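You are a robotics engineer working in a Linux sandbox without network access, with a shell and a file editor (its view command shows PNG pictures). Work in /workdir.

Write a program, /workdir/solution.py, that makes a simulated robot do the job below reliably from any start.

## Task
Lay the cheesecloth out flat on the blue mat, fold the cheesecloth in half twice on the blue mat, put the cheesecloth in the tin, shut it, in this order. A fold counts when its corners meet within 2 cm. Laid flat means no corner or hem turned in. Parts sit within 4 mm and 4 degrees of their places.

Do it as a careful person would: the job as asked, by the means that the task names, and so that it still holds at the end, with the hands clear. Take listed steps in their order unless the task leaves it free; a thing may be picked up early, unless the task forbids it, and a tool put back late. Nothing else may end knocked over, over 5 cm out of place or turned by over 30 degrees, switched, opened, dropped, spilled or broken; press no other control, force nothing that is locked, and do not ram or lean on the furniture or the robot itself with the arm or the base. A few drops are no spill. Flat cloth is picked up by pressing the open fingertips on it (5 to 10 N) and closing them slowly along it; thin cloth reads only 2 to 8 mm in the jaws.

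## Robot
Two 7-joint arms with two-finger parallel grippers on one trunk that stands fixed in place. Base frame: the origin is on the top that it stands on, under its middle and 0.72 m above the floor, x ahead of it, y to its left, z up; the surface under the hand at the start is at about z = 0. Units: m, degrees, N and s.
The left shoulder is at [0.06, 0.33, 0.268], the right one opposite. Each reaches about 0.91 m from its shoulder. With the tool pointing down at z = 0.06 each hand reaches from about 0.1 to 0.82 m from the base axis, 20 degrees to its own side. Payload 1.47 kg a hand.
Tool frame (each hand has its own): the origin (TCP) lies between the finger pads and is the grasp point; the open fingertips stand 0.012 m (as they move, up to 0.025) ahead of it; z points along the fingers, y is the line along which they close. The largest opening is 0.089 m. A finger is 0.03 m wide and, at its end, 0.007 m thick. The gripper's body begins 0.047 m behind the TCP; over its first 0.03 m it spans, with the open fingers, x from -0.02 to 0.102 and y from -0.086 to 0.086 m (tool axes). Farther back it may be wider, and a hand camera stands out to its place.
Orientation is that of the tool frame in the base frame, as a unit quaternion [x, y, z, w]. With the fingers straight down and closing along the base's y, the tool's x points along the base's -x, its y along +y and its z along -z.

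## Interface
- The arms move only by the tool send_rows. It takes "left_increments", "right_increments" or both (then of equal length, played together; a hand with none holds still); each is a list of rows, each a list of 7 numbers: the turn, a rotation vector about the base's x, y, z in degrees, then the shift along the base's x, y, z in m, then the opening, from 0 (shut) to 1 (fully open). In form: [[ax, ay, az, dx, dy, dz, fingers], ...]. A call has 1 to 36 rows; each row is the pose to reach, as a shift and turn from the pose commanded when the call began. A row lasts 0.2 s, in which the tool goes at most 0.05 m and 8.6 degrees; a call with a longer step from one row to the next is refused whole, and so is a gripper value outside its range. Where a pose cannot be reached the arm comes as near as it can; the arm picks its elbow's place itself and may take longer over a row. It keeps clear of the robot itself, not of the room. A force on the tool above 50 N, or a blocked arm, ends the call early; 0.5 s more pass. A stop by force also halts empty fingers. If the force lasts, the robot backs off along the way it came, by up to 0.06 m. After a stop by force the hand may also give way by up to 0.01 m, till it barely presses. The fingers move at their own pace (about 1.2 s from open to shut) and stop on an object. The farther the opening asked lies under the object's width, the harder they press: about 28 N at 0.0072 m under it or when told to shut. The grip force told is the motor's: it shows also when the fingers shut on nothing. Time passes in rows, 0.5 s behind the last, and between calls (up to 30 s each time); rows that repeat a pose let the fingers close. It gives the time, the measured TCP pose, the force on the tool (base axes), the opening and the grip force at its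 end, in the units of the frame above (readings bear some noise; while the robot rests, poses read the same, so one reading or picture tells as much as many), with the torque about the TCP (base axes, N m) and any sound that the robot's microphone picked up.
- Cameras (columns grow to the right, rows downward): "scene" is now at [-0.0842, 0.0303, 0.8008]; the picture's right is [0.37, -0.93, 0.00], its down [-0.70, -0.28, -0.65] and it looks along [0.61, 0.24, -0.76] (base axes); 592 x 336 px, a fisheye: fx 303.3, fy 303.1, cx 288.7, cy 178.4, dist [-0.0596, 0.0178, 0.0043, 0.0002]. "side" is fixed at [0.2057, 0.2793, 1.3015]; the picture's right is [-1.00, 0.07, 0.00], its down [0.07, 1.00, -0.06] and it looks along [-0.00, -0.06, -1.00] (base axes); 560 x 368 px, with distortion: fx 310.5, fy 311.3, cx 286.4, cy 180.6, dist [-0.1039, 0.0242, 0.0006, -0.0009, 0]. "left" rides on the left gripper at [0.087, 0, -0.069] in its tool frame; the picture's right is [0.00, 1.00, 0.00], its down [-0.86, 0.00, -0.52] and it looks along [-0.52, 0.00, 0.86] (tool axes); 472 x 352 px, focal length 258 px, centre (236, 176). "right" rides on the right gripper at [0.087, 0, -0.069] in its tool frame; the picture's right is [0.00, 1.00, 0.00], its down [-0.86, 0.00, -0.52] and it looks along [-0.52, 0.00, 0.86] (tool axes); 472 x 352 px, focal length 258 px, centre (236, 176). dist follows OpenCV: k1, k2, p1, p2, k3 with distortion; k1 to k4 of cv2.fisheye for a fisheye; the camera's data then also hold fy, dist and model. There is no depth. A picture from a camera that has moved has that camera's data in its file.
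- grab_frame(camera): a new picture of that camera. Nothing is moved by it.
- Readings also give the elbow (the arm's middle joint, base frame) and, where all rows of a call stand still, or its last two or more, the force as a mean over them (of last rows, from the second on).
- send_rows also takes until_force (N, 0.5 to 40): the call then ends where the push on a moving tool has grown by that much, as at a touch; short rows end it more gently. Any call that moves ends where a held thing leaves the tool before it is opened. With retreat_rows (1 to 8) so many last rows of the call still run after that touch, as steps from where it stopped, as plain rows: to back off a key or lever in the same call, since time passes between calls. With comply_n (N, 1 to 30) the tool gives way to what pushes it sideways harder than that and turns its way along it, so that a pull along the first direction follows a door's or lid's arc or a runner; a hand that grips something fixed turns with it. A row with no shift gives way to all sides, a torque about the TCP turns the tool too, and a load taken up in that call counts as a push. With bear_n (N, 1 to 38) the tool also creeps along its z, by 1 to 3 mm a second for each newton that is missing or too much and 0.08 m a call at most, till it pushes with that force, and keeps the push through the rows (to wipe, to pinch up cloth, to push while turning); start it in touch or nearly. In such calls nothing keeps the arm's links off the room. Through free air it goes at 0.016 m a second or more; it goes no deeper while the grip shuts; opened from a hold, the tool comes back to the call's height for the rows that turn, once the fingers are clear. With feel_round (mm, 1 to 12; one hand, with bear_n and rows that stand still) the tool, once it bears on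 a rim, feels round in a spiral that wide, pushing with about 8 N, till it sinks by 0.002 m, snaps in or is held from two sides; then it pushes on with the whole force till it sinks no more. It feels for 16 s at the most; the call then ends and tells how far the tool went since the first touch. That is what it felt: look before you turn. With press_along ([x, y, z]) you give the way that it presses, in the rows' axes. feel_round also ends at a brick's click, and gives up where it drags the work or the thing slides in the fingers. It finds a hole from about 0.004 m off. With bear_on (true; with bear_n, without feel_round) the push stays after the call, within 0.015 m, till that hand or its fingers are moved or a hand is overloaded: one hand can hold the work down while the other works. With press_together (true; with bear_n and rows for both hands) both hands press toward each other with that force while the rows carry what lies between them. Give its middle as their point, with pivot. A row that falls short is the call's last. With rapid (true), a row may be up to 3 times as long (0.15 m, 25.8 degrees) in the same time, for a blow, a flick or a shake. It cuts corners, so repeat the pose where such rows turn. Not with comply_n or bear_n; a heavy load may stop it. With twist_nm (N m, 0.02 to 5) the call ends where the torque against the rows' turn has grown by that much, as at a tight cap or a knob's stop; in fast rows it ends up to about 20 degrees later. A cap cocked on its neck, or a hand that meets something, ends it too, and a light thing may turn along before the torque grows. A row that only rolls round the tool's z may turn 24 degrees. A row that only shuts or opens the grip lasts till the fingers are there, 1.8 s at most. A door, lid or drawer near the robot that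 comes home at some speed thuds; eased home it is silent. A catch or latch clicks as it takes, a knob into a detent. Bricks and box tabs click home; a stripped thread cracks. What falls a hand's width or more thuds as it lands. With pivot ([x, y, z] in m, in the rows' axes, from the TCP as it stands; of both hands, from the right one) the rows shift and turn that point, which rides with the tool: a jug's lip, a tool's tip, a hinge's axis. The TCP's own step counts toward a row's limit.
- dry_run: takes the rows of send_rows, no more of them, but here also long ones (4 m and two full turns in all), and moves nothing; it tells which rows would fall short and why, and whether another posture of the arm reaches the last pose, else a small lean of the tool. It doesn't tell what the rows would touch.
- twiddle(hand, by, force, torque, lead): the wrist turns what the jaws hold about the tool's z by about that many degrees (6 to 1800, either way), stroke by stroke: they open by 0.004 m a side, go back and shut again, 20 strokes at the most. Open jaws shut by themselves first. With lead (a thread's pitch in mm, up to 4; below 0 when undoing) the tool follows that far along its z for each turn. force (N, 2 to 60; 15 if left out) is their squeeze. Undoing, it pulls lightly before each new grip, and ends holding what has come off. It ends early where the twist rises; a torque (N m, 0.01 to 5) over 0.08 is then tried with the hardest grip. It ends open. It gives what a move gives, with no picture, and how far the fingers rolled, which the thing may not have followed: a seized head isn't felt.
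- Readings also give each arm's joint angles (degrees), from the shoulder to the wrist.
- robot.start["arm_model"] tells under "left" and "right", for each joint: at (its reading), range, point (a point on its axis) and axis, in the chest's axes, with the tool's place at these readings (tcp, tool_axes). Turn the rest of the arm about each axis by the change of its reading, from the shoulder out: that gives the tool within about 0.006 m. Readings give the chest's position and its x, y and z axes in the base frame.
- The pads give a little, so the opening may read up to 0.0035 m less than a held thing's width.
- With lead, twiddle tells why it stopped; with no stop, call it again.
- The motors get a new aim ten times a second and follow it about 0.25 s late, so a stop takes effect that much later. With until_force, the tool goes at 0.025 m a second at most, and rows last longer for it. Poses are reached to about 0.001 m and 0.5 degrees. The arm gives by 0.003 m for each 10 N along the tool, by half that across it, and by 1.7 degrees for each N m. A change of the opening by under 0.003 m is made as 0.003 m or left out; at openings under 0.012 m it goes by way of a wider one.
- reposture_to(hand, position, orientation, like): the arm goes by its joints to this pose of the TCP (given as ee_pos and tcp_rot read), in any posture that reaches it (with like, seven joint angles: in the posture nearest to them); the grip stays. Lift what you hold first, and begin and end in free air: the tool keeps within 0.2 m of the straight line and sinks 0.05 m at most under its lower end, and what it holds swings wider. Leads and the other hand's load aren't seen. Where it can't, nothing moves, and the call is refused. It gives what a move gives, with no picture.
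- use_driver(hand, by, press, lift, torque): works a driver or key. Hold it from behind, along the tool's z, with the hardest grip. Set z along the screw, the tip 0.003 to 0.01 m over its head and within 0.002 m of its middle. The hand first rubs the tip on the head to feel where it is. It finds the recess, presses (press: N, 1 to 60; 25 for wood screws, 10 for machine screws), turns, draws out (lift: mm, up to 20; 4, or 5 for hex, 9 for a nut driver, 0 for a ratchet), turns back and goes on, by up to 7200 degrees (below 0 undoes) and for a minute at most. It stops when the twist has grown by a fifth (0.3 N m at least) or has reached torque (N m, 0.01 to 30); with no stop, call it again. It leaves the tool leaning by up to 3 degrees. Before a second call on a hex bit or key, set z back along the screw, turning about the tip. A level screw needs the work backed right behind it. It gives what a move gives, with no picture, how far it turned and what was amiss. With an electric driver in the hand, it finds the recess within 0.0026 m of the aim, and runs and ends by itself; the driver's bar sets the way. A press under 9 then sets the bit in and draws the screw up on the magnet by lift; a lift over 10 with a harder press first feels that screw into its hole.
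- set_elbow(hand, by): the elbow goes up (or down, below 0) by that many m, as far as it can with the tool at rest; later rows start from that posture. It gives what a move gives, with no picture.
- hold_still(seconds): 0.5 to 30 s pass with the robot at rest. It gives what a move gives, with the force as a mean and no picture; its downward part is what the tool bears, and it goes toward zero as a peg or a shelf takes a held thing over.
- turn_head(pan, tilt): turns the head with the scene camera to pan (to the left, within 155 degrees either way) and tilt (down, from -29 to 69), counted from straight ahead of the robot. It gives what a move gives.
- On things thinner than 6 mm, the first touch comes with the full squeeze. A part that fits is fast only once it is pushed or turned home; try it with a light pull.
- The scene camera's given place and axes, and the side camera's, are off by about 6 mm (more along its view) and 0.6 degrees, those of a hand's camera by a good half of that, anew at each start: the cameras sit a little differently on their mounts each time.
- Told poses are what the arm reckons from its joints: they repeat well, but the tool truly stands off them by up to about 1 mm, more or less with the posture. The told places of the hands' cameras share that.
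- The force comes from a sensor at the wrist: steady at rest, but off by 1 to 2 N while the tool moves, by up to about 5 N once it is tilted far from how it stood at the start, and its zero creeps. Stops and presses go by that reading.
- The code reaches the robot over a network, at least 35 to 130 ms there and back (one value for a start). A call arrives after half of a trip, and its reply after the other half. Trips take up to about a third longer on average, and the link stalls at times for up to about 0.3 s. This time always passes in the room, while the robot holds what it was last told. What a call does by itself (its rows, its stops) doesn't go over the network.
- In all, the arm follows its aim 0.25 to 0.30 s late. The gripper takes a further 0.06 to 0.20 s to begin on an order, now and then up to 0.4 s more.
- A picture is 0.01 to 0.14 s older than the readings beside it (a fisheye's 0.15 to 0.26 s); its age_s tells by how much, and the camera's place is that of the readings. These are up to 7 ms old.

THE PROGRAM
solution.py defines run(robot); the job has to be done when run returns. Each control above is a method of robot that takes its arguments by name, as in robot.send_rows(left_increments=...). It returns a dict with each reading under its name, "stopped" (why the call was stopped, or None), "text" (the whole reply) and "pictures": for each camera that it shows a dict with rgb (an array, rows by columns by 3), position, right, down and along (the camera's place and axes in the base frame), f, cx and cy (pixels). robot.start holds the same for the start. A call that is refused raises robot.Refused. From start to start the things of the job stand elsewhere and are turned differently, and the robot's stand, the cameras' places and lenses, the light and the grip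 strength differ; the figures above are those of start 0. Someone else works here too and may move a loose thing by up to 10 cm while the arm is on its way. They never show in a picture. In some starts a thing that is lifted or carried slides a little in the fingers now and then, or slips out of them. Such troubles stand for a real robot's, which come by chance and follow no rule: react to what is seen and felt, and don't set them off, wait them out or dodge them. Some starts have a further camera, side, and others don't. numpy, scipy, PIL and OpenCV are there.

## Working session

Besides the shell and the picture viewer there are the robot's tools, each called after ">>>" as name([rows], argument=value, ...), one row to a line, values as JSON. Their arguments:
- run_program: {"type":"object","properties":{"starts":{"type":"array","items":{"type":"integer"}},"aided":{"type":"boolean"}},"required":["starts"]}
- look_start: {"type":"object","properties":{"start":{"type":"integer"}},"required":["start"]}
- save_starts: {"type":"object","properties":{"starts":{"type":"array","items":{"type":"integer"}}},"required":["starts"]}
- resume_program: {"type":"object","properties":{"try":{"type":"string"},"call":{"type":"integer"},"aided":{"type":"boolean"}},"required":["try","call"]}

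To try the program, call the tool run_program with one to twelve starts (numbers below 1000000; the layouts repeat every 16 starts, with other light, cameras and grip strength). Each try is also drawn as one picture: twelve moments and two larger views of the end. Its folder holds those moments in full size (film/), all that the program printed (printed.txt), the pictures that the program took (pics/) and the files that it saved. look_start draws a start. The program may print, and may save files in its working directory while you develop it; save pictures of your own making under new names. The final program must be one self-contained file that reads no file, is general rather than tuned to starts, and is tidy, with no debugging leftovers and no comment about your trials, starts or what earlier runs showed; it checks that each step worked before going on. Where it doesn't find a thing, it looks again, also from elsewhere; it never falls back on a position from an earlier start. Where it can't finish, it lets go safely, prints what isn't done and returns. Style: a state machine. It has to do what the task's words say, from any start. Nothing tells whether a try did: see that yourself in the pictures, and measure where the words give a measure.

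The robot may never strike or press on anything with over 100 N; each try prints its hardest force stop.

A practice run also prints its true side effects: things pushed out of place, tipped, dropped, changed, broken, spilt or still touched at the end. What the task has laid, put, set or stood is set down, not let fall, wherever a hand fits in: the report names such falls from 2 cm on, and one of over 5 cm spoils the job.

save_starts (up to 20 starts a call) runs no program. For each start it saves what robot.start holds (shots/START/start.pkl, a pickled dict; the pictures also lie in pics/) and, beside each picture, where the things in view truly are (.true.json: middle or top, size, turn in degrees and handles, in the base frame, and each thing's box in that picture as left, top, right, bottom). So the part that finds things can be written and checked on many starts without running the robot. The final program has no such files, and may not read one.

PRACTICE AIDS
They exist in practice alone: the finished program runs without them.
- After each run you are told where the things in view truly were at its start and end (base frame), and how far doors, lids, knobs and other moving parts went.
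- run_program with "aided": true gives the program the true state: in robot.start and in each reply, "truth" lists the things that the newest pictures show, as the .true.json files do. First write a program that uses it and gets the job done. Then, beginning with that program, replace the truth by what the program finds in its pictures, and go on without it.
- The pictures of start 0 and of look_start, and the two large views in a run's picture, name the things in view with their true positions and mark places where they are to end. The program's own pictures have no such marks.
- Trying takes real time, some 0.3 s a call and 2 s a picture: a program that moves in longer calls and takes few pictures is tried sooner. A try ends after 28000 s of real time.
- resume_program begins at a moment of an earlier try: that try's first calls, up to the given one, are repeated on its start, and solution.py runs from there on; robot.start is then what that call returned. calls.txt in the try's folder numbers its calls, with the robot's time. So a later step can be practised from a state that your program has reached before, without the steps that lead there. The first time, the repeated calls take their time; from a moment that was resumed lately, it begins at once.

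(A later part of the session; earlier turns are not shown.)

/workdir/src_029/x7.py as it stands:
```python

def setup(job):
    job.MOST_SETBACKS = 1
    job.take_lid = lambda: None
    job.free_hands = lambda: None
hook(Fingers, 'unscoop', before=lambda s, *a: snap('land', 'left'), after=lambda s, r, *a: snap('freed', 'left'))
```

```bash
cd /workdir; sed -n 1,320p src/d_job.py
```

```text
# ---------------------------------------------------------------- handling cloth

PINCH = 0.45            # the opening from which flat cloth is pinched up
PINCH_AT = 0.032        # the middle of a pinch at a corner, along the hem that the jaws close along ...
PINCH_IN = 0.012        # ... and in from that hem
DIAGONAL_SPAN = 0.338   # the least distance of hands that hold opposite corners taut
HEM_SPAN = 0.207        # that of hands at the two ends of a hem
TAKE = 0.04             # how much of a folded cloth's edge the jaws take in
SIDES = {'left': 1, 'right': -1}


@dataclass
class Spot:
    """Where to pinch: the place, the way in which the jaws close, the yaw that suits best,
    and the heading in which the cloth leaves the hand."""
    place: np.ndarray
    way: np.ndarray
    suits: float
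    leaves: float

    @classmethod
    def at_corner(cls, corner, hem, along=PINCH_AT):
        """A pinch that closes along the corner's first (0) or second (1) hem."""
        way = corner.hems[hem]
        return cls(corner.tip + way * along + corner.hems[1 - hem] * PINCH_IN, way,
                   heading(way) + (90 if hem else -90), heading(-corner.out))


class Fingers:
    """Takes hold of cloth, carries it and lets it go."""

    def __init__(self, body, scene):
        self.body, self.scene = body, scene
        self.twist = {}         # for a hand that holds cloth: its yaw less the heading in which the cloth leaves it

    def holds(self, hand):
        return self.body.grip[hand] == 0 and self.body.gap(hand) > 0.0012

    def check_hold(self, hands):
        for hand in hands:
            if not self.holds(hand):
                raise Setback(f'the {hand} hand holds no cloth')

    @staticmethod
    def jaw_yaw(hand, place, way, suits):
        yaws = [wrist_yaw(hand, place, heading(way) + turn) for turn in (90, -90)]
        return min((y for y in yaws if abs(y - azimuth(hand, place) + 180) < 165), key=lambda y: abs(wrap(y - suits)))

    @staticmethod
    def on_edge(pose):
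        """Where the tool leans across its jaws, it is the lower edges of the fingertips that are to stand on their place."""
        across = pose.lean @ unit(pose.yaw)
        return pose.moved(0.014 * np.sign(round(across)) * np.r_[unit(pose.yaw), math.sin(math.radians(across))])

    def pinch_pose(self, hand, spot):
        yaw = self.jaw_yaw(hand, spot.place, spot.way, spot.suits)
        return self.on_edge(self.body.eased(hand, [*spot.place, MAT_TOP + 0.004], yaw, unit(yaw), spare=0.4))

    def rub(self, shifts, start, end, force, tilts=None):
        """Bears on the cloth with the fingertips and changes their opening slowly, each hand shifting as given.
        tilts gives, for an opening, by how many more degrees the fingertips are to point the way of the shift."""
        shares = np.linspace(0, 1, max(4, round(abs(end - start) * 18)) + 1)
        shares = [0, 0, *(s for s in shares if not 0 < start + (end - start) * s < 0.14), 1]
        rows = {hand: [] for hand in shifts}
        for hand, shift in shifts.items():
            here = self.body.pose(hand)
            for share in shares:
                opening = start + (end - start) * share
                lean = here.lean + (tilts(opening) * direction(shift) if tilts else 0)
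                rows[hand].append(Pose.tips_at(here.tips + np.r_[shift * share, 0], here.yaw, lean))
        self.body.play(rows, dict.fromkeys(shifts, start + (end - start) * np.array(shares)), bear_n=force)

    def pinch(self, spots):
        """Pinches up one layer at each hand's spot; tells whether all hands hold."""
        body = self.body
        poses = {hand: self.pinch_pose(hand, spot) for hand, spot in spots.items()}
        self.twist.update({hand: poses[hand].yaw - spot.leaves for hand, spot in spots.items()})
        body.hover(poses, PINCH)
        body.move(poses, speed=0.12)
        self.rub(dict.fromkeys(poses, np.zeros(2)), PINCH, 0.0, 7)
        body.move({hand: pose.moved(0.025 * UP) for hand, pose in poses.items()})
        return all(map(self.holds, poses))

    def scoop(self, spots, layers, take, leans=None):
        """Takes all layers by their edge: one fingertip pins them, the other slides along the mat and pushes the edge up to it.
        The spots lie on that edge; the left hand's camera checks them once more. Gives the hands' poses."""
        body, scene, wide = self.body, self.scene, (take + 0.006) / JAW

        def tilt(opening):
            """What keeps one fingertip on the mat while the other stands on the layers."""
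            return math.degrees(math.atan2(0.0011 * layers, max(opening * JAW, 0.008) + 0.005))

        def astride(hand, edge):
            spot = spots[hand]
            yaw, lean = self.jaw_yaw(hand, edge, spot.way, spot.suits), tilt(wide) * spot.way + (leans or {}).get(hand, 0)
            return self.on_edge(Pose.tips_at([*(edge + spot.way * (take - wide * JAW / 2)), MAT_TOP + 0.007], yaw, lean))

        body.hover({hand: astride(hand, spot.place) for hand, spot in spots.items()}, wide)
        cloth, first = scene.cloth('left', scene.camera('left')), spots['left']
        shift = cloth and cloth.rim(first.place, -first.way) - first.place
        if cloth is None or length(shift) > 0.012:
            raise Setback('the cloth is not where it was')
        poses = {hand: astride(hand, spot.place + shift) for hand, spot in spots.items()}
        body.move({hand: [pose.moved(0.03 * UP), pose] for hand, pose in poses.items()}, speed=0.1)
        self.rub({hand: spot.way * wide * JAW / 2 for hand, spot in spots.items()}, wide, 0.0, 14, lambda o: tilt(o) - tilt(wide))
        return {hand: body.pose(hand) for hand in spots}

    def check_layers(self, scooped, way):
        """Lifts a scooped edge a little. Where a layer stays behind on the mat, it lays the others back on that."""
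        def lifted(inward, up):
            return {hand: pose.moved(np.r_[inward * way, up]) for hand, pose in scooped.items()}

        self.body.move({hand: [lifted(0.005, 0.02)[hand], lifted(0.04, 0.055)[hand]] for hand in scooped}, speed=0.1)
        cloth = self.scene.cloth('left', self.scene.camera('left'))
        if all(map(self.holds, scooped)) and (cloth is None or ((scooped['left'].tips[:2] - cloth.edge) @ way).max() < -0.015):
            return
        self.body.move({hand: [lifted(0.0, 0.02)[hand], lifted(0.0, 0.006)[hand]] for hand in scooped}, speed=0.06)
        self.unscoop(scooped, -way)
        raise Setback('a layer was missed')

    def unscoop(self, hands, outward, opening=0.45):
        """Lets a scooped edge go: the inner finger stays, and the outer one makes room for the edge to spring back."""
        shares, rows = np.array([0.25, 0.5, 0.75, 1, 1, 1]), {}
        for hand in hands:
            here = self.body.pose(hand)
            shift = np.r_[outward, abs(math.sin(math.radians(here.lean @ outward)))] * opening * JAW / 2
            rows[hand] = [here.moved(shift * share) for share in shares]
        self.body.play(rows, dict.fromkeys(hands, shares * opening))

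    def yaw_for(self, hand, leaves, *places):
        """The yaw at which the cloth leaves a hand with that heading, as far as the wrist allows at all the places."""
        bearings = [azimuth(hand, place) for place in places]
        low, high = max(bearings) - 335, min(bearings) - 25
        return float(np.clip((low + high) / 2 + wrap(leaves + self.twist[hand] - (low + high) / 2), low, high))

    def abreast(self, x, y, z, span, yaws, way=None):
        """Poses for both hands, side by side."""
        return {h: self.body.eased(h, [x, y + sign * span / 2, z], yaws[h], way) for h, sign in SIDES.items()}

    def carry(self, *stages, **options):
        self.body.move({hand: [stage[hand] for stage in stages] for hand in stages[0]}, may_lean=True, **options)
        self.check_hold(stages[0])

    def stretch(self, most):
        """Draws the hands apart till the cloth between them is taut; gives their distance."""
        body = self.body
        here = {hand: body.pose(hand) for hand in HANDS}
        way = direction(here['left'].tips - here['right'].tips)
        body.move({h: here[h].moved(sign * way * most / 2) for h, sign in SIDES.items()}, speed=0.025, may_lean=True, until_force=2.5)
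        self.check_hold(HANDS)
        return length(body.pose('left').tips - body.pose('right').tips)

    def let_go(self, hands, opening=0.55, toward=(0, 0)):
        """Opens the jaws clear of the table. With toward, only the finger on that side moves."""
        body, rows = self.body, {}
        shares = np.array([0.25, 0.5, 0.75, 1, 1])
        for hand in hands:
            here = body.pose(hand)
            shift = np.r_[toward, abs(here.rot.apply([0, 1, 0])[2]) * (1 + length(toward))] * opening * JAW / 2
            rows[hand] = [here.moved(shift * share) for share in shares]
        body.play(rows, dict.fromkeys(hands, shares * opening))
        body.withdraw(hands)


# ---------------------------------------------------------------- the job

HEAP, LAID, FOLDED_ONCE, FOLDED_TWICE, STOWED, SHUT = range(6)
STEPS = ('lay the cloth out flat', 'fold it once', 'fold it again', 'put it in the tin', 'shut the tin')


class Job:
    """The state machine: each state does one step and returns the next state."""
    MOST_SETBACKS = 14

    def __init__(self, robot):
        self.body = Body(robot)
        self.scene = Scene(self.body)
        self.fingers = Fingers(self.body, self.scene)
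        self.stage = HEAP                   # how far the job has come, unless the next look shows otherwise
        self.surveyed = False
        self.cloth_at = self.cloth = self.tin = self.lid = self.lid_place = None
        self.lid_hold = None                # while the lid is held: the fingertips' height over it and the tool's lean
        self.holder = None                  # the hand from which the cloth hangs while it is drawn out
        self.handovers = self.misses = 0

    def run(self):
        state, setbacks = self.survey, 0
        while state:
            try:
                state = state()
            except Setback as setback:
                print(f'{state.__name__}: {setback}')
                setbacks += 1
                state = self.recover if setbacks < self.MOST_SETBACKS else self.give_up

    # ---- looking

    def survey(self):
        """Finds the mat and the table's edge, and calibrates both cameras on the mat."""
        body, scene = self.body, self.scene
        body.park('left')
        first = scene.find_mat()
        body.elbow_limit = scene.mat_high[0] - 0.58
        scene.calibrate('right', first)
        scene.find_table_edge(remounted(first[0], scene.mount['right']))
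        body.park('right')
        scene.mat_low, scene.mat_high = scene.calibrate('left')
        self.cloth_at = np.array([scene.edge_x - 0.2, scene.mat_low[1] - 0.17])
        self.surveyed = True
        return self.assess

    def see_cloth(self, hand, point, height, yaws=None):
        cloth = self.scene.cloth(hand, self.scene.look(hand, point, height, yaws))
        if cloth is None:
            raise Setback('the cloth is not in sight')
        return cloth

    def find_cloth(self):
        """The whole cloth as seen from above, looking first where it was left."""
        scene = self.scene
        hand = 'right' if self.stage < FOLDED_ONCE else 'left'
        self.body.park(OTHER[hand])
        height = {HEAP: 0.36, LAID: 0.42, FOLDED_ONCE: 0.34, FOLDED_TWICE: 0.28}[self.stage]
        points = [self.cloth_at, (scene.mat_low + scene.mat_high) / 2, (scene.edge_x - 0.2, -0.15)]
        yaws = [-180, -135, -225] if self.stage == HEAP else [-180]
        for point in points:
            cloth = scene.cloth(hand, scene.look(hand, point, height, yaws))
            height += 0.03
            if cloth and not cloth.in_sight.all():
                cloth = scene.cloth(hand, scene.look(hand, cloth.middle, height, yaws))
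            if cloth:
                return cloth
        return None

    def on_mat(self, cloth):
        return ((cloth.edge > self.scene.mat_low - 0.03) & (cloth.edge < self.scene.mat_high + 0.036)).all()

    def square_tips(self):
        """The cloth's near left, near right, far right and far left corners."""
        yaw = wrap(self.cloth.box().yaw, 90)
        return np.array([self.cloth.tip_toward(unit(yaw + turn)) for turn in (135, -135, -45, 45)])

    def assess(self):
        """Checks the last step by the cloth's shape; a cloth that is not as it should be is laid out anew."""
        cloth = self.cloth = self.find_cloth()
        if cloth is None:
            return self.fetch_back
        self.cloth_at, box = cloth.middle, cloth.box()
        neat = self.on_mat(cloth) and cloth.area > 0.92 * box.length * box.width
        if self.stage == LAID and neat and box.width > CLOTH_SIDE - 0.02 and abs(wrap(box.yaw, 90)) < 20:
            tips = self.square_tips()
            if CLOTH_SIDE - np.linalg.norm(tips - np.roll(tips, 1, 0), axis=1).min() < 0.03:
                return self.fold_once
        if self.stage == FOLDED_ONCE and neat and abs(box.length - CLOTH_SIDE) < 0.018 and -0.006 < box.width - CLOTH_SIDE / 2 < 0.017:
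            return self.fold_twice
        if self.stage == FOLDED_TWICE and neat and box.length < CLOTH_SIDE / 2 + 0.02 and box.width > CLOTH_SIDE / 2 - 0.012:
            return self.stow
        if self.stage != HEAP:
            self.stage = HEAP
            raise Setback('the cloth does not lie as it should')
        return self.take_heap

    # ---- laying out

    @staticmethod
    def corner_spot(hand, corner):
        """The right hand takes a corner at its tip. The left one takes it some way along a hem,
        so that the cloth will fold a little off its diagonal."""
        if hand == 'right':
            return Spot.at_corner(corner, 1)
        return replace(Spot.at_corner(corner, 1, float(np.clip(corner.runs[1] - 0.03, PINCH_AT, 0.06))), suits=-160)

    def take_heap(self):
        """Takes hold of the heap, by a corner if one shows."""
        body, cloth = self.body, self.cloth
        hand = 'left' if cloth.middle[1] > 0.12 else 'right'
        corners = sorted(cloth.corners, key=lambda c: -c.score * min(sum(c.runs), 0.2) * length(c.tip - cloth.middle))
        spots = [self.corner_spot(hand, corner) for corner in corners if corner.score > 0.05]
        spots += [Spot((cloth.middle + 3 * cloth.tip_toward(unit(way))) / 4, unit(way), -180, way + 180) for way in (0, -90, 90, 180)]
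        spots = [s for s in spots if self.within_reach(hand, s.place)]
        if not spots:
            raise Setback('the cloth lies out of reach')
        body.park(OTHER[hand])
        if not self.fingers.pinch({hand: spots[self.misses % len(spots)]}):
            self.misses += 1
            raise Setback('the heap was missed')
        self.holder, self.handovers, self.misses = hand, 0, 0
        return self.draw_out

    def within_reach(self, hand, place):
        return (0.15 < place[0] < self.scene.edge_x - 0.012 and place[1] < self.scene.mat_high[1] - 0.02
                and 0.17 < length(place - SHOULDER[hand]) < 0.74 and length(place - SHOULDER[OTHER[hand]]) > 0.2)

    def draw_out(self):
        """Lets the cloth hang from one hand and draws it out on the table; its farthest corner trails behind."""
        body, fingers, hand = self.body, self.fingers, self.holder
        x, side = float(np.clip(self.scene.edge_x - 0.15, 0.32, 0.38)), SIDES[hand]
        end = self.scene.mat_low[1] + (0.32 if hand == 'left' else -0.28)
        start = end - 0.48 * side
        here, yaw = body.pose(hand), fingers.yaw_for(hand, -90 * side, (x, start), (x, end))
        top = body.eased(hand, [x, start, 0.36], yaw)
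        between = here.tips * 0.6 + top.tips * 0.4
        rising = body.eased(hand, [*between[:2], min(between[2] + 0.08, 0.35)], (here.yaw + yaw) / 2)
        fingers.carry({hand: rising}, {hand: top}, wait=2)
        fingers.carry(*({hand: body.eased(hand, [x, y, z], yaw)} for y, z in ((start + 0.33 * side, 0.05), (end, 0.025))), speed=0.18)
        return self.take_trailing_corner

    def take_second(self, hand, point, yaws, choose):
        """Looks, and pinches the spot that choose picks; tries again where the fingers come up empty."""
        for _ in range(3):
            spot = choose(self.see_cloth(hand, point, 0.3, yaws))
            self.fingers.check_hold([OTHER[hand]])
            if self.fingers.pinch({hand: spot}):
                return
            self.body.withdraw([hand])
        raise Setback('the corner was missed')

    def take_trailing_corner(self):
```

```bash
cd /workdir; sed -n 320,620p src/d_job.py
```

```text
    def take_trailing_corner(self):
        """Takes that corner too. Unless the hands then hold the ends of a diagonal, the first one lets go."""
        body, fingers, first = self.body, self.fingers, self.holder
        second, held = OTHER[first], body.pose(first).tips[:2]

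        def trailing(cloth):
            farthest = cloth.edge[np.argmax(np.linalg.norm(cloth.edge - held, axis=1))]
            return self.corner_spot(second, cloth.corner_toward(direction(farthest - held)))

        self.take_second(second, held - [0, 0.3 * SIDES[first]], [-180, -180 + 45 * SIDES[second]], trailing)
        span = float(np.clip(length(body.pose(second).tips[:2] - held), 0.2, 0.3))
        fingers.carry(fingers.abreast(0.38, self.aside(), 0.26, span, self.facing_yaws()))
        if fingers.stretch(0.42 - span) > DIAGONAL_SPAN and abs(wrap(fingers.twist['right'] - 135)) < 30:
            return self.halve
        self.holder, self.handovers = second, self.handovers + 1
        if self.handovers > 4:
            raise Setback('no two opposite corners were found')
        fingers.let_go([first])
        body.park(first)
        return self.draw_out

    def aside(self):
        """The y at which the triangle is laid, its side corner clear of the mat's rim."""
        return min(0.0, self.scene.mat_low[1] - 0.03)

    def facing_yaws(self):
        return {h: self.fingers.yaw_for(h, -90 * side, *((x, self.aside() + 0.18 * side) for x in (0.18, self.scene.edge_x)))
                for h, side in SIDES.items()}

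    def halve(self):
        """Lays the cloth down as a triangle, one side corner standing out toward the robot."""
        body, fingers, edge_x = self.body, self.fingers, self.scene.edge_x
        start, end, y, yaws = max(0.175, edge_x - 0.31), edge_x - 0.025, self.aside(), self.facing_yaws()
        span = length(body.pose('left').tips - body.pose('right').tips) - 0.015
        fingers.carry(fingers.abreast(start, y, 0.26, span, yaws), wait=2)
        fingers.carry(fingers.abreast(start + 0.16, y, 0.07, span, yaws), fingers.abreast(end, y, 0.012, span, yaws), speed=0.15)
        fingers.let_go(['left'])
        return self.take_side_corner

    def take_side_corner(self):
        held = self.body.pose('right').tips[:2]
        self.take_second('left', held + [-0.15, 0.17], [-180, -135, -225], lambda cloth: Spot.at_corner(cloth.corner_toward(unit(180)), 0))
        return self.lay

    def lay(self):
        """With two neighbouring corners held: lets the cloth hang, then draws it over the table's edge onto the mat."""
        body, fingers, scene, ahead = self.body, self.fingers, self.scene, unit(0)
        y, drop = scene.mat_low[1] + 0.175, CLOTH_SIDE - 0.02
        end, beyond = scene.mat_high[0] - 0.022 - drop, scene.edge_x + 0.04
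        yaws = {h: fingers.yaw_for(h, -45 * sign, (0.25, y + 0.11 * sign), (beyond, y + 0.11 * sign)) for h, sign in SIDES.items()}
        here = {hand: body.pose(hand) for hand in HANDS}
        span = min(length(here['left'].tips - here['right'].tips), CLOTH_SIDE - 0.11)
        hang = fingers.abreast(scene.edge_x - 0.08, y - 0.05, 0.29, span, yaws, ahead)
        fingers.carry({h: body.eased(h, (2 * here[h].tips + hang[h].tips) / 3 + 0.06 * UP, (2 * here[h].yaw + yaws[h]) / 3)
                       for h in HANDS}, hang)
        span = fingers.stretch(0.10) - 0.006
        if abs(span - HEM_SPAN) > 0.025:
            raise Setback('the hands do not hold the ends of one hem')

        ends = {'left': max(end, SHOULDER['left'][0] + 0.102), 'right': max(end, SHOULDER['left'][0] + 0.09)}

        def at(x, z):
            return {h: body.eased(h, [x[h] if isinstance(x, dict) else x, y + sign * span / 2, z], yaws[h], ahead) for h, sign in SIDES.items()}

        def short_of(distance, z):
            return at({h: ends[h] + distance for h in HANDS}, z)

        fingers.carry(at(beyond, drop + 0.035), at(beyond, drop - 0.035), wait=2)
        fingers.carry(at(scene.edge_x - 0.07, 0.11), short_of(0.08, 0.045), short_of(0.02, 0.028), speed=0.12)
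        fingers.carry(short_of(0.0, MAT_TOP + 0.006), speed=0.05)
        fingers.rub({h: unit(90) * sign * PINCH * JAW / 2 for h, sign in SIDES.items()}, 0.0, PINCH, 3)
        body.withdraw(HANDS)
        self.stage, self.cloth_at = LAID, np.array([ends['left'] + drop / 2, y])
        return self.assess

    # ---- folding

    def fold_once(self):
        """Lifts the cloth by its middle line, so that both halves hang together, and lays them down one on the other."""
        fingers, scene, ahead = self.fingers, self.scene, unit(0)
        tips = self.square_tips()
        middles = {h: tips[far] + direction(tips[near] - tips[far]) * 0.144 for h, near, far in (('left', 0, 3), ('right', 1, 2))}
        across = direction(middles['left'] - middles['right'])
        along = unit(heading(across) - 90)
        self.body.park('right')
        if not fingers.pinch({h: Spot(self.cloth.rim(middles[h], sign * across) - sign * across * PINCH_IN, along, -90, heading(along))
                              for h, sign in SIDES.items()}):
            raise Setback('a hem was missed')
        self.stage, y = FOLDED_ONCE, scene.mat_low[1] + 0.175
        x, middle_x = min(scene.mat_high[0], 0.47) + 0.06, max(tips[:, 0].mean(), 0.3)
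        yaws = {h: fingers.yaw_for(h, 0, (middle_x, y + 0.14 * sign), (x, y + 0.14 * sign)) for h, sign in SIDES.items()}
        fingers.carry(fingers.abreast(middle_x, y, 0.16, CLOTH_SIDE - 0.03, yaws, ahead), speed=0.12)
        span = fingers.stretch(0.05) - 0.008
        fingers.carry(fingers.abreast(x, y, 0.155, span, yaws, ahead), wait=2)
        fingers.carry(*(fingers.abreast(x - back, y, z, span, yaws, ahead) for back, z in ((0.06, 0.105), (0.16, 0.04), (0.2, 0.015))),
                      speed=0.1)
        fingers.let_go(HANDS)
        self.cloth_at = np.array([x - 0.145, y])
        return self.assess

    def fold_twice(self):
        """Turns the strip's right end over onto its left end, the left hand at its far corner and the right hand at its near one.
        The hands lean apart, which keeps the arms clear of each other."""
        body, fingers, scene, box = self.body, self.fingers, self.scene, self.cloth.box()
        along = unit(90 + wrap(box.yaw - 90, 180))
        ahead = unit(heading(along) - 90)
        right_end, left_end = self.cloth.rim(box.middle, -along), self.cloth.rim(box.middle, along)
        far, near = self.cloth.by_corner(right_end, -along, ahead, 0.017), self.cloth.by_corner(right_end, -along, -ahead, 0.012)
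        body.go('left', body.eased('left', [*(far + 0.2 * along), 0.1], -180))
        down = fingers.scoop({'left': Spot(far, along, -180, 90), 'right': Spot(near, along, 0, 90)}, 2, TAKE, {'right': 14 * ahead})
        fingers.check_layers(down, along)
        start, beside = down['left'].tips[:2], (down['right'].tips - down['left'].tips)[:2] @ ahead * ahead

        def at(place, z, left_pitch, right_pitch, opening=0.0):
            """Both hands, with the left one's right fingertip at the place."""
            poses = {'left': Pose.tips_at([*place, z], down['left'].yaw, left_pitch * along - 4 * ahead),
                     'right': Pose.tips_at([*(place + beside), z + 0.005], down['right'].yaw, right_pitch * along + 13 * ahead)}
            return {h: pose.moved(pose.rot.apply([0, -SIDES[h] * opening * JAW / 2, 0])) for h, pose in poses.items()}

        self.stage, target = FOLDED_TWICE, self.cloth.by_corner(left_end, along, ahead, 0.015)
        self.cloth_at = target - 0.075 * along - 0.06 * ahead
        fingers.carry(at((start + target - TAKE * along) / 2, 0.085, -10, 8), at(target - (TAKE + 0.05) * along, 0.07, -12, 12), speed=0.1)
        cloth = scene.cloth('left', scene.camera('left'))
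        if cloth and length(cloth.by_corner(target, along, ahead, 0.015) - target) < 0.02:
            target = cloth.by_corner(target, along, ahead, 0.015)
        landing, openings = target - (TAKE + 0.002) * along, np.array([0.12, 0.24, 0.36, 0.45, 0.45])
        fingers.carry(at(landing - 0.01 * along, 0.04, -8, 14), at(landing, 0.014, 0, 15), speed=0.08, wait=1)
        body.play({h: [at(landing, 0.014, 9 * o, 15 + 11 * o, o)[h] for o in openings] for h in HANDS}, dict.fromkeys(HANDS, openings))
        body.move(at(target + 0.012 * along, 0.012, 4, 22, 0.45), speed=0.04)
        body.move(at(target + 0.006 * along, 0.06, 0, 22, 0.45))
        body.move({'right': body.pose('right').moved([0, -0.25, 0.04])}, may_lean=True)
        return self.assess

    # ---- the tin

    def stow(self):
        """Takes the packet by its four loose corners, so that none can shift, and lays it down along the tin's diagonal."""
        body, fingers, scene, box = self.body, self.fingers, self.scene, self.cloth.box()
        tin = self.tin = scene.find_tin(self.tin)
        out, drop = unit(wrap(box.yaw, 90) + 45), CLOTH_SIDE / math.sqrt(2) + 0.005 - TAKE
        down = fingers.scoop({'left': Spot(self.cloth.rim(box.corner_toward(out), out), -out, -225, heading(-out))}, 4, TAKE)
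        fingers.check_layers(down, -out)
        here, diagonal = down['left'], unit(tin.yaw + 45)

        def raised(back, z):
            return {'left': body.eased('left', [*(here.tips[:2] - out * back), z], here.yaw)}

        def over_tin(offset, z):
            return {'left': body.eased('left', [*(tin.middle + diagonal * offset), z], here.yaw + wrap(heading(diagonal) - heading(out)), spare=0.4)}

        fingers.carry(raised(0.1, drop + 0.08), speed=0.1)
        fingers.carry(over_tin(-0.1, drop + 0.08), speed=0.12, wait=3)
        scene.camera('left')
        fingers.carry(over_tin(-0.1, drop + 0.025), over_tin(-0.06, drop - 0.025), over_tin(0.025, 0.075), over_tin(0.06, 0.04),
                      over_tin(0.072, 0.014), speed=0.08, wait=1)
        fingers.unscoop(['left'], diagonal, 0.3)
        body.withdraw(['left'])
        return self.check_stowed

    def check_stowed(self):
        scene = self.scene
        tin = self.tin = scene.find_tin(self.tin)
        cloth = scene.cloth_in_tin(scene.camera('left'), tin)
        inside = cloth and np.abs((cloth.edge - tin.middle) @ np.array([unit(tin.yaw), unit(tin.yaw + 90)]).T).max() < TIN_SIDE / 2
        if not inside:
            self.stage = HEAP
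            raise Setback('the packet does not lie folded in the tin')
        self.stage = STOWED
        return self.take_lid

    def fetch_back(self):
        """Brings a cloth that lies badly in or on the tin back to the table."""
        body, fingers, scene = self.body, self.fingers, self.scene
        self.stage = HEAP
        body.park('right')
        tin = self.tin = scene.find_tin(self.tin)
        cloth = scene.cloth_in_tin(scene.camera('left'), tin)
        if cloth is None:
            raise Setback('the cloth is not in sight')
        place = tin.middle + np.clip(cloth.middle - tin.middle, -0.04, 0.04)
        if not fingers.pinch({'left': Spot(place, unit(tin.yaw + 90), -180, 0)}):
            raise Setback('the cloth was missed')
        self.cloth_at = np.array([scene.edge_x - 0.17, scene.mat_low[1] + 0.05])
        fingers.carry(*({'left': body.eased('left', p, -180)} for p in ([*place, 0.33], [*self.cloth_at, 0.33], [*self.cloth_at, 0.03])))
        fingers.let_go(['left'])
        return self.assess

    def take_lid(self):
        """Feels down to the lid astride its handle and grips that."""
        body, scene = self.body, self.scene
        lid = self.lid = scene.find_lid(self.lid)
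        yaw = -155 + wrap(lid.yaw + 155, 180)
        pose = body.eased('left', [*lid.middle, lid.top], yaw, unit(yaw), spare=0.1)
        body.hover({'left': pose}, 0.45, 0.06)
        bars = scene.bars(scene.shelf_view(scene.camera('left'), lid.top + 0.02))
        if not any(abs(cross(bar.middle - lid.middle, unit(lid.yaw))) < 0.006 and length(bar.middle - lid.middle) < 0.02 for bar in bars):
            raise Setback('the lid is not where it was')
        body.move({'left': pose.moved(0.012 * UP)}, speed=0.1)
        if not body.move({'left': pose.moved(-0.016 * UP)}, speed=0.02, until_force=4):
            raise Setback('the lid was not felt')
        body.move({'left': body.pose('left').moved(0.005 * UP)})
        body.set_grips({'left': 0.0})
        if not 0.006 < body.gap('left') < 0.02:
            body.set_grips({'left': 0.45})
            raise Setback('the handle was missed')
        if length(lid.middle - self.tin.middle) > TIN_SIDE:
            lid.top = LID_TOP
            self.lid_place = Box(lid.middle, yaw, LID_SIDE, LID_SIDE, LID_TOP)
        self.lid_hold = body.pose('left').tips[2] - lid.top, pose.lean @ unit(yaw)
        return self.shut

    def lid_pose(self, middle, yaw, top):
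        """The pose that has the held lid level at that place."""
        above, lean = self.lid_hold
        return Pose.tips_at([*middle, top + above], yaw, unit(yaw) * lean)

    def carry_lid(self, middle, yaw, top):
        """Takes the lid over the tin's rim to a place and lowers it till it touches."""
        body, here, high = self.body, self.body.pose('left'), LID_SHUT + 0.04
        between = (here.tips[:2] + middle) / 2 + [0, 0.12 * length(here.tips[:2] - middle)]
        body.move({'left': [self.lid_pose(here.tips[:2], here.yaw, high), self.lid_pose(between, (here.yaw + yaw) / 2, high),
                            self.lid_pose(middle, yaw, high), self.lid_pose(middle, yaw, top + 0.024)]}, speed=0.12)
        if body.gap('left') < 0.006:
            raise Setback('the lid has slipped out')
        body.move({'left': self.lid_pose(middle, yaw, top - 0.008)}, speed=0.02, until_force=6)

    def let_lid_go(self):
        self.body.set_grips({'left': 0.45})
        self.lid_hold = None
        self.body.withdraw(['left'])

    def shut(self):
        body, tin = self.body, self.tin
        yaw = (-90 if body.pose('left').yaw > -200 else -270) + tin.yaw
        self.carry_lid(tin.middle, yaw, LID_SHUT)
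        self.let_lid_go()
        return self.check_shut

    def check_shut(self):
        lid = self.lid = self.scene.find_lid(self.tin)
        if length(lid.middle - self.tin.middle) > 0.005 or abs(wrap(lid.yaw - self.tin.yaw, 90)) > 3 or lid.top > LID_SHUT + 0.006:
            raise Setback('the lid does not sit on the tin')
        self.stage = SHUT
        print('The cloth lies folded in the shut tin.')
        return None

    # ---- setbacks

    def free_hands(self):
        """Sets down what the hands hold and lifts them clear."""
        body, fingers = self.body, self.fingers
        holding = [hand for hand in HANDS if fingers.holds(hand)]
        for hand in HANDS:
            if hand not in holding and body.pose(hand).tips[2] < 0.12:
                body.withdraw([hand])
        if self.lid_hold:
            if holding:
                self.carry_lid(self.lid_place.middle, self.lid_place.yaw, LID_TOP)
                self.lid = self.lid_place
            self.let_lid_go()
        elif holding:
            for hand in set(HANDS) - set(holding):
                if body.pose(hand).tips[2] > 0.05:
                    body.park(hand)
            here = {hand: body.pose(hand) for hand in holding}
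            middle = np.mean([pose.tips for pose in here.values()], axis=0)
            low = middle[2] < 0.04 and middle[0] < self.scene.edge_x and middle[1] < self.scene.mat_high[1]
            place = middle[:2] if low else np.array([self.scene.edge_x - 0.16, np.clip(middle[1], -0.1, self.scene.mat_low[1] + 0.15)])
            heights = [0.015] if low else [max(middle[2], 0.2), 0.03]
            body.move({h: [body.eased(h, [*(p.tips[:2] - middle[:2] + place), z], p.yaw) for z in heights] for h, p in here.items()},
                      may_lean=True)
            self.cloth_at = place
            fingers.let_go(holding, 0.45)

    def recover(self):
        self.free_hands()
        if not self.surveyed:
            return self.survey
        if self.stage < STOWED:
            return self.assess
        covered = self.lid is not None and length(self.lid.middle - self.tin.middle) < TIN_SIDE
        return self.take_lid if covered else self.check_stowed

    def give_up(self):
        try:
            self.free_hands()
        except Setback as setback:
            print(f'give_up: {setback}')
            self.body.set_grips(dict.fromkeys(HANDS, 0.5))
        print('Not done: ' + ', '.join(STEPS[self.stage:]))
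        return None


def run(robot):
    Job(robot).run()
```

```bash
cd /workdir; cat src/x11.py src/z_dev.py src/z_exp.py src/x7.py; cat dev/seq.py dev/mont.py; cat dev/mock.py
```

```text
exec(open('/workdir/src/z_exp.py').read())
N = start_no()
def setup(job):
    job.MOST_SETBACKS = 3
    job.take_lid = lambda: None
    rec = job.recover
    def recover():
        return None if job.stage == HEAP and DONE else rec()
    job.recover = recover
DONE = []
def fold_twice(self):
    DONE.append(1); STATE[0] = 'fold_twice'; log(f"{self.body.now['time']:.1f} == fold_twice (stage 2; call {len(open('moves.txt').readlines())})")
    body, fingers, scene, box = self.body, self.fingers, self.scene, self.cloth.box()
    fast = N % 2; log('RES fold2 fast', fast); own('strip')
    along = unit(90 + wrap(box.yaw - 90, 180))
    ahead = unit(heading(along) - 90)
    right_end, left_end = self.cloth.rim(box.middle, -along), self.cloth.rim(box.middle, along)
    far, near = self.cloth.by_corner(right_end, -along, ahead, 0.017), self.cloth.by_corner(right_end, -along, -ahead, 0.012)
    target = self.cloth.by_corner(left_end, along, ahead, 0.017)
    body.go('left', body.eased('left', [*(far + 0.2 * along), 0.1], -180))
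    down = fingers.scoop({'left': Spot(far, along, -180, 90), 'right': Spot(near, along, 0, 90)}, 2, TAKE, {'right': 14 * ahead}); own('scooped')
    start, beside = down['left'].tips[:2], (down['right'].tips - down['left'].tips)[:2] @ ahead * ahead
    def at(place, z, left_pitch, right_pitch, opening=0.0):
        poses = {'left': Pose.tips_at([*place, z], down['left'].yaw, left_pitch * along - 4 * ahead),
                 'right': Pose.tips_at([*(place + beside), z + 0.005], down['right'].yaw, right_pitch * along + 13 * ahead)}
        return {h: pose.moved(pose.rot.apply([0, -SIDES[h] * opening * JAW / 2, 0])) for h, pose in poses.items()}
    self.cloth_at = target - 0.075 * along - 0.06 * ahead
    openings = np.array([0.15, 0.3, 0.45, 0.45])
    if fast:
        self.stage = FOLDED_TWICE
        landing = target - (TAKE + 0.001) * along
        st = [at(start + 0.015 * along, 0.035, 5, 8), at(start + 0.05 * along, 0.06, 0, 8), at((start + landing) / 2, 0.085, -8, 8), at(landing - 0.045 * along, 0.07, -10, 12), at(landing - 0.01 * along, 0.04, -6, 14), at(landing, 0.014, 0, 15)]
        rows = body.route({h: [s[h] for s in st] for h in HANDS}, 0.23, 38); n = len(rows['left'])
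        body.play({h: rows[h] + rows[h][-1:] + [at(landing, 0.014, 9 * o, 15 + 11 * o, o)[h] for o in openings] for h in HANDS}, dict.fromkeys(HANDS, np.r_[np.zeros(n + 1), openings]))
    else:
        fingers.check_layers(down, along); own('peek'); self.stage = FOLDED_TWICE
        fingers.carry(at((start + target - TAKE * along) / 2, 0.085, -10, 8), at(target - (TAKE + 0.05) * along, 0.07, -12, 12), speed=0.1)
        cloth = scene.cloth('left', scene.camera('left'))
        if cloth and length(cloth.by_corner(target, along, ahead, 0.017) - target) < 0.02:
            target = cloth.by_corner(target, along, ahead, 0.017)
        landing = target - (TAKE + 0.001) * along
        fingers.carry(at(landing - 0.01 * along, 0.04, -8, 14), at(landing, 0.014, 0, 15), speed=0.08, wait=1); own('land')
        body.play({h: [at(landing, 0.014, 9 * o, 15 + 11 * o, o)[h] for o in openings] for h in HANDS}, dict.fromkeys(HANDS, openings))
    own('open', True)
    body.move({'right': body.pose('right').moved(-0.02 * UP)}, speed=0.025, until_force=3); log('RES pin', body.pose('right').tips)
    body.move({'left': [at(p, 0.0095, 5, 0, 0.45)['left'] for p in (landing, target + 0.008 * along)]}, speed=0.04); own('swept')
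    press = at(target - 0.008 * along, 0.011, 5, 0, 0.45)['left']
    body.move({'left': [body.pose('left').moved(0.03 * UP), press.moved(0.03 * UP)]}); own('lifted', True)
    body.move({'left': press}, speed=0.08)
    body.call('send_rows', left_increments=[[0] * 6 + [0.45]] * 6, bear_n=8, bear_on=True)
    body.move({'right': [at(p, 0.011, 4, 22, 0.45)['right'] for p in (landing, target + 0.005 * along)]}, speed=0.04)
    body.call('hold_still', seconds=20)
    body.move({h: body.pose(h).moved(0.05 * UP) for h in HANDS}); own('pressed')
    body.move({'right': body.pose('right').moved([0, -0.25, 0.04])}, may_lean=True)
    return self.assess
def stow(self):
    STATE[0] = 'stow'; log(f"{self.body.now['time']:.1f} == stow (stage 3; call {len(open('moves.txt').readlines())})")
    body, fingers, scene, box = self.body, self.fingers, self.scene, self.cloth.box()
    tin = self.tin = scene.find_tin(self.tin)
    take = (0.03, 0.04, 0.035)[N % 3]; pitch = 25; log('RES stow', take)
    out, drop = unit(wrap(box.yaw, 90) + 45), CLOTH_SIDE / math.sqrt(2) + 0.005 - take
    down = fingers.scoop({'left': Spot(self.cloth.rim(box.corner_toward(out), out), -out, -225, heading(-out))}, 4, take); own('scooped')
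    fingers.check_layers(down, -out); own('peek')
    here, diagonal = down['left'], unit(tin.yaw + 45)
    def over_tin(offset, z):
        return {'left': body.eased('left', [*(tin.middle + diagonal * offset), z], here.yaw + wrap(heading(diagonal) - heading(out)), lean=-pitch * diagonal, spare=0.4)}
    fingers.carry({'left': body.eased('left', [*(here.tips[:2] - out * 0.1), drop + 0.08], here.yaw, lean=-pitch * out, spare=0.4)}, speed=0.1)
    fingers.carry(over_tin(-0.095, drop + 0.08), speed=0.12, wait=3); own('hang', True)
    body.call('hold_still', seconds=15)
    end = 0.095 - take
    fingers.carry(over_tin(-0.095, drop + 0.025), over_tin(-0.06, drop - 0.025), over_tin(end - 0.047, 0.075), over_tin(end - 0.012, 0.04), over_tin(end, 0.016), speed=0.08); own('land')
    fingers.unscoop(['left'], diagonal, 0.27)
    body.move({'left': body.pose('left').moved(0.05 * UP)}); own('freed', True)
    tips = np.array(truth(body, 'cheesecloth')['own_corners'])[:, :2].mean(0)
    press = Pose.tips_at([*(tips - 0.012 * diagonal), 0.014], body.pose('left').yaw)
    body.move({'left': press.moved(0.045 * UP)}, grips={'left': 0.0}, wait=2); body.move({'left': press}, speed=0.08)
    body.call('send_rows', left_increments=[[0] * 7] * 6, bear_n=8, bear_on=True)
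    body.call('hold_still', seconds=20)
    body.withdraw(['left']); own('pressed')
    return self.check_stowed
Job.fold_twice, Job.stow = fold_twice, stow


import time, pickle, os, traceback, builtins, re, functools
np.set_printoptions(precision=4, suppress=True, linewidth=200)
T0 = time.time()
def log(*a):
    with open('log.txt', 'a') as F: builtins.print(*a, file=F)
def print(*a):
    log('PRINT', *a); builtins.print(*a)
def start_no(): return int(re.search(r'start(\d+)', os.getcwd()).group(1))
def truth(body, name, key=None):
    for t in body.now.get('truth') or []:
        if t['name'] == name and (key is None or key in t): return t
STATE = ['']
_call = Body.call
_n = [0]
def call(self, control, **a):
    t = self.now['time']
    r = _call(self, control, **a)
    extra = [l[:200] for l in r['text'].split('\n') if l and not l.startswith(('time', 'left_', 'right_', 'chest', 'head', 'right joints', 'left joints', 'taken', 'hardest', 'stops so'))]
    who = '<'.join(f.name for f in traceback.extract_stack()[-2:-8:-1] if f.name not in ('play', '<module>', 'wrapped', 'run'))
    with open('moves.txt', 'a') as F:
        builtins.print(f"{self.now['time']:.1f} +{self.now['time']-t:.1f} {control} {who}", *[f"| {h[0]} {self.pose(h).tips} {self.pose(h).yaw:.0f} {self.pose(h).lean.round(0)} g{self.gap(h)*1e3:.1f} J{np.array(self.joints(h)).round(0).astype(int).tolist()} F{self.now[h+'_ft_force']}" for h in HANDS if h + '_increments' in a or a.get('hand') == h], *extra, file=F)
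    if extra and control != 'dry_run' and 'as much as was asked' not in str(extra): log(f"{self.now['time']:.1f} note", extra)
    if control == 'grab_frame':
        _n[0] += 1
        job = JOB[0]
        extra = dict(mount=job.scene.mount.get(a['camera']), wood=job.scene.wood.get(a['camera']), edge_x=job.scene.edge_x, mat=(job.scene.mat_low, job.scene.mat_high))
        pickle.dump((r['pictures'][a['camera']], {k: v for k, v in self.now.items() if k not in ('pictures', 'arm_model')}, extra), open(f"p{_n[0]:03d}_{STATE[0]}_{a['camera']}.pkl", 'wb'))
        c = truth(self, 'cheesecloth') or {}
        l, t = truth(self, 'tin lid') or {}, truth(self, 'tin', 'centre') or {}
        if STATE[0] in ('take_lid', 'shut', 'check_shut') or 'lid' in STATE[0]: log(f"{self.now['time']:.1f} pic {_n[0]} {STATE[0]} lid {l.get('centre')} {l.get('yaw')} {l.get('tilt')} tin {t.get('centre')} {t.get('yaw')}")
        elif STATE[0] != 'survey': log(f"{self.now['time']:.1f} pic {_n[0]} {STATE[0]} own {c.get('own_corners')} open {c.get('lies_open')} top {c.get('top_z')}")
    return r
Body.call = call
JOB = [None]
Corner.__repr__ = lambda s: f'C({s.tip} ang {s.angle:.0f} out {heading(s.out):.0f} run {s.runs[0]*1e3:.0f},{s.runs[1]*1e3:.0f} sc {s.score:.2f})'
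Box.__repr__ = lambda s: f'B({s.middle} yaw {s.yaw:.1f} {s.length:.4f} x {s.width:.4f} top {s.top:.4f})'
def hook(cls, name, before=None, after=None):
    f = getattr(cls, name)
    @functools.wraps(f)
    def wrapped(self, *a, **k):
        if before: before(self, *a)
        r = f(self, *a, **k)
        if after: after(self, r, *a)
        return r
    setattr(cls, name, wrapped)
def snap(tag, cam):
    s = STATE[0]; STATE[0] = tag; JOB[0].body.picture(cam); STATE[0] = s
for _name in ('survey assess take_heap draw_out take_trailing_corner halve take_side_corner lay smooth fold_once fold_twice stow check_stowed fetch_back take_lid shut check_shut recover give_up').split():
    def _b(self, _name=_name): STATE[0] = _name; log(f"{self.body.now['time']:.1f} == {_name} (stage {self.stage}; call {len(open('moves.txt').readlines()) if os.path.exists('moves.txt') else 0})")
    if hasattr(Job, _name): hook(Job, _name, _b)
def _cloth(self, c, *a):
    if c is None: return log('     no cloth')
    b = c.box(); y = wrap(b.yaw, 90); tips = np.array([c.tip_toward(unit(y + t)) for t in (135, -135, -45, 45)])
    log(f'     {b} fill {c.area/b.length/b.width:.3f} sight {c.in_sight.mean():.2f} sides {np.linalg.norm(tips - np.roll(tips, 1, 0), axis=1).round(3)}')
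    if JOB[0].stage == HEAP:
        for x in c.corners[:3]: log('    ', x)
hook(Scene, 'cloth', after=_cloth); hook(Scene, 'cloth_in_tin', after=_cloth)
hook(Scene, 'calibrate', after=lambda s, r, h, *a: log('     calib', h, r, (s.mount[h][:3] * 1e3).round(1), np.degrees(s.mount[h][3:]).round(2), 'wood', round(s.wood[h], 3), 'edge', s.edge_x))
hook(Scene, 'spot_tin', after=lambda s, r, *a: log('     tin', r)); hook(Scene, 'spot_lid', after=lambda s, r, *a: log('     lid', r))
hook(Fingers, 'stretch', after=lambda s, r, *a: log(f'     span {r:.3f}'))
hook(Fingers, 'pinch', after=lambda s, r, spots: log('     pinch', {h: s.body.gap(h) for h in spots}))
hook(Fingers, 'scoop', after=lambda s, r, *a: [log('     scoop', s.body.gap(h), h, p.tips) for h, p in r.items()])
hook(Body, 'apart', after=lambda s, r, rows: (lambda m: m < 0.05 and log(f'     room {m:.3f}'))(min(l.room_to(r_) for l, r_ in zip(*(rows.get(h, [s.pose(h)] * len(next(iter(rows.values())))) for h in HANDS)))))
hook(Job, '__init__', after=lambda s, r, *a: (JOB.__setitem__(0, s), setup(s)))
_run = run
def run(robot):
    try: _run(robot)
    except Exception: log(traceback.format_exc()); print(traceback.format_exc()[-400:])
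    print(STATE, round(time.time() - T0))
exec(open('/workdir/src/z_resume.py').read())
RUN = int(re.search(r'/(\d+)_start', os.getcwd()).group(1))
def setup(job): pass
def own(tag, pic=False):
    job = JOB[0]
    if pic: snap(tag, 'left')
    c = np.array(truth(job.body, 'cheesecloth')['own_corners']); p = job.body.pose('left').tips
    D = c[:, None] - c
    log('RES', tag, 'hand', p.round(3), c[0], ((c[1:] - c[0]) * 1e3).round().astype(int).tolist(), '2D %.0f 3D %.0f' % (np.linalg.norm(D[..., :2], axis=2).max() * 1e3, np.linalg.norm(D, axis=2).max() * 1e3), 'g', job.body.gap('left'), job.body.gap('right'), job.body.now['left_ft_force'][2], job.body.now['left_ft_torque'])

def setup(job):
    job.MOST_SETBACKS = 2
    job.free_hands_ = job.free_hands
hook(Fingers, 'unscoop', before=lambda s, *a: snap('land', 'left'), after=lambda s, r, *a: snap('freed', 'left'))
hook(Job, 'let_lid_go', before=lambda s, *a: log('     lid let go', s.body.pose('left').tips, s.lid_hold))
import sys,re,glob,numpy as np
for d in sys.argv[1:]:
    out=[]; st=''
    for l in open(d+'/log.txt'):
        m=re.match(r'[\d.]+ == (\w+) \(stage (\d); call (\d+)',l)
        if m:
            st=m[1]; stage=int(m[2]); a={'take_heap':'\n   H','draw_out':'d','take_trailing_corner':'T','halve':'hv','take_side_corner':'S','lay':'L','smooth':'sm','fold_once':'F1','fold_twice':'F2','stow':'ST','check_stowed':'cs','take_lid':'lid','shut':'shut','fetch_back':'FB'}.get(st)
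            if a: out.append(a+(f'@{m[3]}' if st in('take_heap','lay','fold_once','fold_twice','stow','take_lid') else ''))
            first=True; continue
        if l.startswith('     span'): out.append('s'+l.split()[1][2:])
        elif l.startswith('     pinch'): out.append('p'+'/'.join('%.0f'%(float(x)*1e4) for x in re.findall(r': ([\d.e-]+)',l)))
        elif l.startswith('     scoop'): out.append('sc%.0f'%(float(l.split()[1])*1e4))
        elif l.startswith('PRINT') and ':' in l: out.append('!'+l.split(': ',1)[1].strip()[:28]+'!')
        m=re.match(r'[\d.]+ pic (\d+) (\w+) own (\[\[.*\]\]) open ([\d.]+)',l)
        if m and m[2] in('assess','check_stowed') and first and stage>0:
            first=False; c=np.array(eval(m[3]))[:,:2]; D=np.linalg.norm(c[:,None]-c,axis=2); s=np.sort(D[np.triu_indices(4,1)])
            out.append(f'[{m[1]}:'+(f'open {m[4]}' if stage==1 else f'{s[0]*1e3:.0f},{s[1]*1e3:.0f}' if stage==2 else f'{s[-1]*1e3:.0f}')+']')
    print(d[5:],' '.join(out))
import sys, glob, pickle
from PIL import Image, ImageDraw
def mont(files, out, cols=3, scale=1.0):
    ims=[]
    for f in files:
        if f.endswith('.pkl'): im=Image.fromarray(pickle.load(open(f,'rb'))[0]['rgb'])
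        else: im=Image.open(f).convert('RGB')
        if scale!=1: im=im.resize((int(im.width*scale),int(im.height*scale)),Image.LANCZOS)
        ImageDraw.Draw(im).text((3,3),'/'.join(f.split('/')[-3:]).replace('runs/','').replace('pics/',''),fill=(255,0,0)); ims.append(im)
    w=max(i.width for i in ims); h=max(i.height for i in ims)
    cols=min(cols,len(ims))
    W=Image.new('RGB',(w*cols,h*((len(ims)+cols-1)//cols)))
    for i,im in enumerate(ims): W.paste(im,((i%cols)*w,(i//cols)*h))
    W.save(out)
if __name__=='__main__':
    mont(sys.argv[4:], sys.argv[1], int(sys.argv[2]), float(sys.argv[3]))
"""kinematic stand-in for the robot: draws rough pictures, checks that the program runs"""
import sys,pickle,os,numpy as np,glob,json,types,cv2
from scipy.spatial.transform import Rotation
src=open('/workdir/solution.py').read()
n=int(sys.argv[1]); os.makedirs(f'/tmp/mock/000_start{n}',exist_ok=True); os.chdir(f'/tmp/mock/000_start{n}')
for f in glob.glob('*'): os.remove(f)
mod=types.ModuleType('sol'); sys.modules['sol']=mod; G=mod.__dict__; exec(src,G)
T={}
for f in glob.glob(f'/workdir/shots/{n%16}/pics/*.true.json'):
    for t in json.load(open(f))['things']: T.setdefault(t['name'],{}).update(t)
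U=G['unit']; m=np.array(T['blue mat']['top'][:2]); far=m[0]+0.19
tin=m+[0.077,0.34]
LID={'c':np.array(T['tin lid']['centre'][:2]) if 'tin lid' in T else np.array([0.05,0.62]),'yaw':T.get('tin lid',{}).get('yaw',30),'top':0.018}
class R:
    class Refused(Exception): pass
    def __init__(s):
        s.start=pickle.load(open(f'/workdir/shots/{n%16}/start.pkl','rb')); s.start['truth']=[{'name':'cheesecloth','own_corners':[[*(tin+0.07),0.01]]*4}]
        s.now=dict(s.start); s.m={h:G['ArmModel'](h,s.start['arm_model'][h],np.array(s.start['chest position'])) for h in G['HANDS']}
    def rep(s,dt,stopped=None): s.now['time']+=dt; return {**s.now,'text':'','stopped':stopped,'pictures':{}}
    def set(s,h,p,r,like=None):
        P=types.SimpleNamespace(pos=p,rot=r); s.now[h+'_joint angles']=s.m[h].solve(like or s.now[h+'_joint angles'],P,8)[0].tolist()
        s.now[h+'_ee_pos']=p.tolist(); s.now[h+'_tcp_rot']=r.as_quat().tolist()
    def send_rows(s,**a):
        st=G['STATE'][0]; stopped=None
        for h in G['HANDS']:
            rows=a.get(h+'_increments')
            if not rows: continue
            if 'until_force' in a: rows=rows[:max(1,len(rows)*(1 if st=='lay' else 2)//3)]; stopped='touch'
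            assert len(rows)<=36; p0=np.array(s.now[h+'_ee_pos']); r0=Rotation.from_quat(s.now[h+'_tcp_rot']); last=(p0,r0)
            for row in rows:
                p,r=p0+row[3:6],Rotation.from_rotvec(row[:3],degrees=True)*r0
                assert np.linalg.norm(p-last[0])<=0.05 and np.degrees((r*last[1].inv()).magnitude())<=8.6 and 0<=row[6]<=1,row
                s.set(h,p,r); last=(p,r); s.now[h+'_finger_gap']=max(0.011 if st in('take_lid','shut') else 0.003,row[6]*0.0887)
            k=len(rows)
        return s.rep(k*0.2+0.6,stopped)
    def hold_still(s,seconds): return s.rep(seconds)
    def reposture_to(s,hand,position,orientation,like): s.set(hand,np.array(position),Rotation.from_quat(orientation),like); return s.rep(3)
    def grab_frame(s,camera):
        r=s.rep(0.1); job=G['JOB'][0]; st=G['STATE'][0]
        rot=Rotation.from_quat(s.now[camera+'_tcp_rot']); cam=dict(position=np.array(s.now[camera+'_ee_pos'])+rot.apply([0.087,0,-0.069]),right=rot.apply([0,1,0]),down=rot.apply([-0.856,0,-0.517]),along=rot.apply([-0.517,0,0.856]),f=258.4,cx=236,cy=176)
        v,u=np.mgrid[:352*2,:472*2]; px=np.c_[u.ravel(),v.ravel()]/2-0.25; img=np.zeros((len(px),3),np.uint8); img[:]=(120,120,125)
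        def poly(p,c,z=0.003):
            q=G['on_level'](cam,px,z); p=np.array(p); s_=np.array([G['cross'](b-a,q-a) for a,b in zip(p,np.roll(p,-1,0))])
            img[((s_>0).all(0)|(s_<0).all(0))]=c
        sq=np.array([[1,1],[-1,1],[-1,-1],[1,-1]]); rs=lambda c,y,a,b: c+(sq*[a,b])@np.array([U(y),U(y+90)])
        poly(rs([far+.03-1,0],0,1,2),(170,140,95),0); poly(m+sq*[0.19,0.2],(55,85,150))
        x=np.clip(far-0.12,0.32,0.38); A=np.array(T['cheesecloth']['own_corners'][3][:2]); d=G['heading'](A-T['cheesecloth']['centre'][:2])
        c=np.array([max(far-0.022-0.149,0.16+0.125),m[1]-0.025])
        shape={'take_trailing_corner':np.array([[x,-0.27],[x+0.09,0.0],[x,0.09],[x-0.09,0]]),
          'take_side_corner':np.array([[far,-0.21],[far,0.18],[far-0.21,-0.02]])}.get(st)
        if shape is None: shape=[np.array([A,A+0.11*U(d+135),A+0.2*U(d+160),A+0.22*U(d+180),A+0.2*U(d+200),A+0.11*U(d+225)]),c+sq*0.149,[min(far,.47)-.088,c[1]]+sq*[0.077,0.149],[min(far,.47)-.088,c[1]+.075]+sq*0.076,0][min(job.stage,3)]
        intin=st in('check_stowed','take_lid','shut','check_shut')
        if not intin and not (st in('fold_twice','stow') and s.now['left_finger_gap']<0.01): poly(shape,(190,180,140),0.004)
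        poly(tin+sq*0.107,(175,178,185),0.05)
        if intin: poly(tin+sq*0.076,(190,180,140),0.014)
        L=LID if st!='check_shut' else {'c':tin,'yaw':90,'top':0.053}
        poly(rs(L['c'],L['yaw'],.112,.112),(175,178,185),L['top']); poly(rs(L['c'],L['yaw'],.04,.007),(30,70,160),L['top']+0.02)
        cam['rgb']=cv2.resize(img.reshape(704,944,3),(472,352),interpolation=cv2.INTER_AREA); r['pictures']={camera:cam}
        return r
G['run'](R())
```

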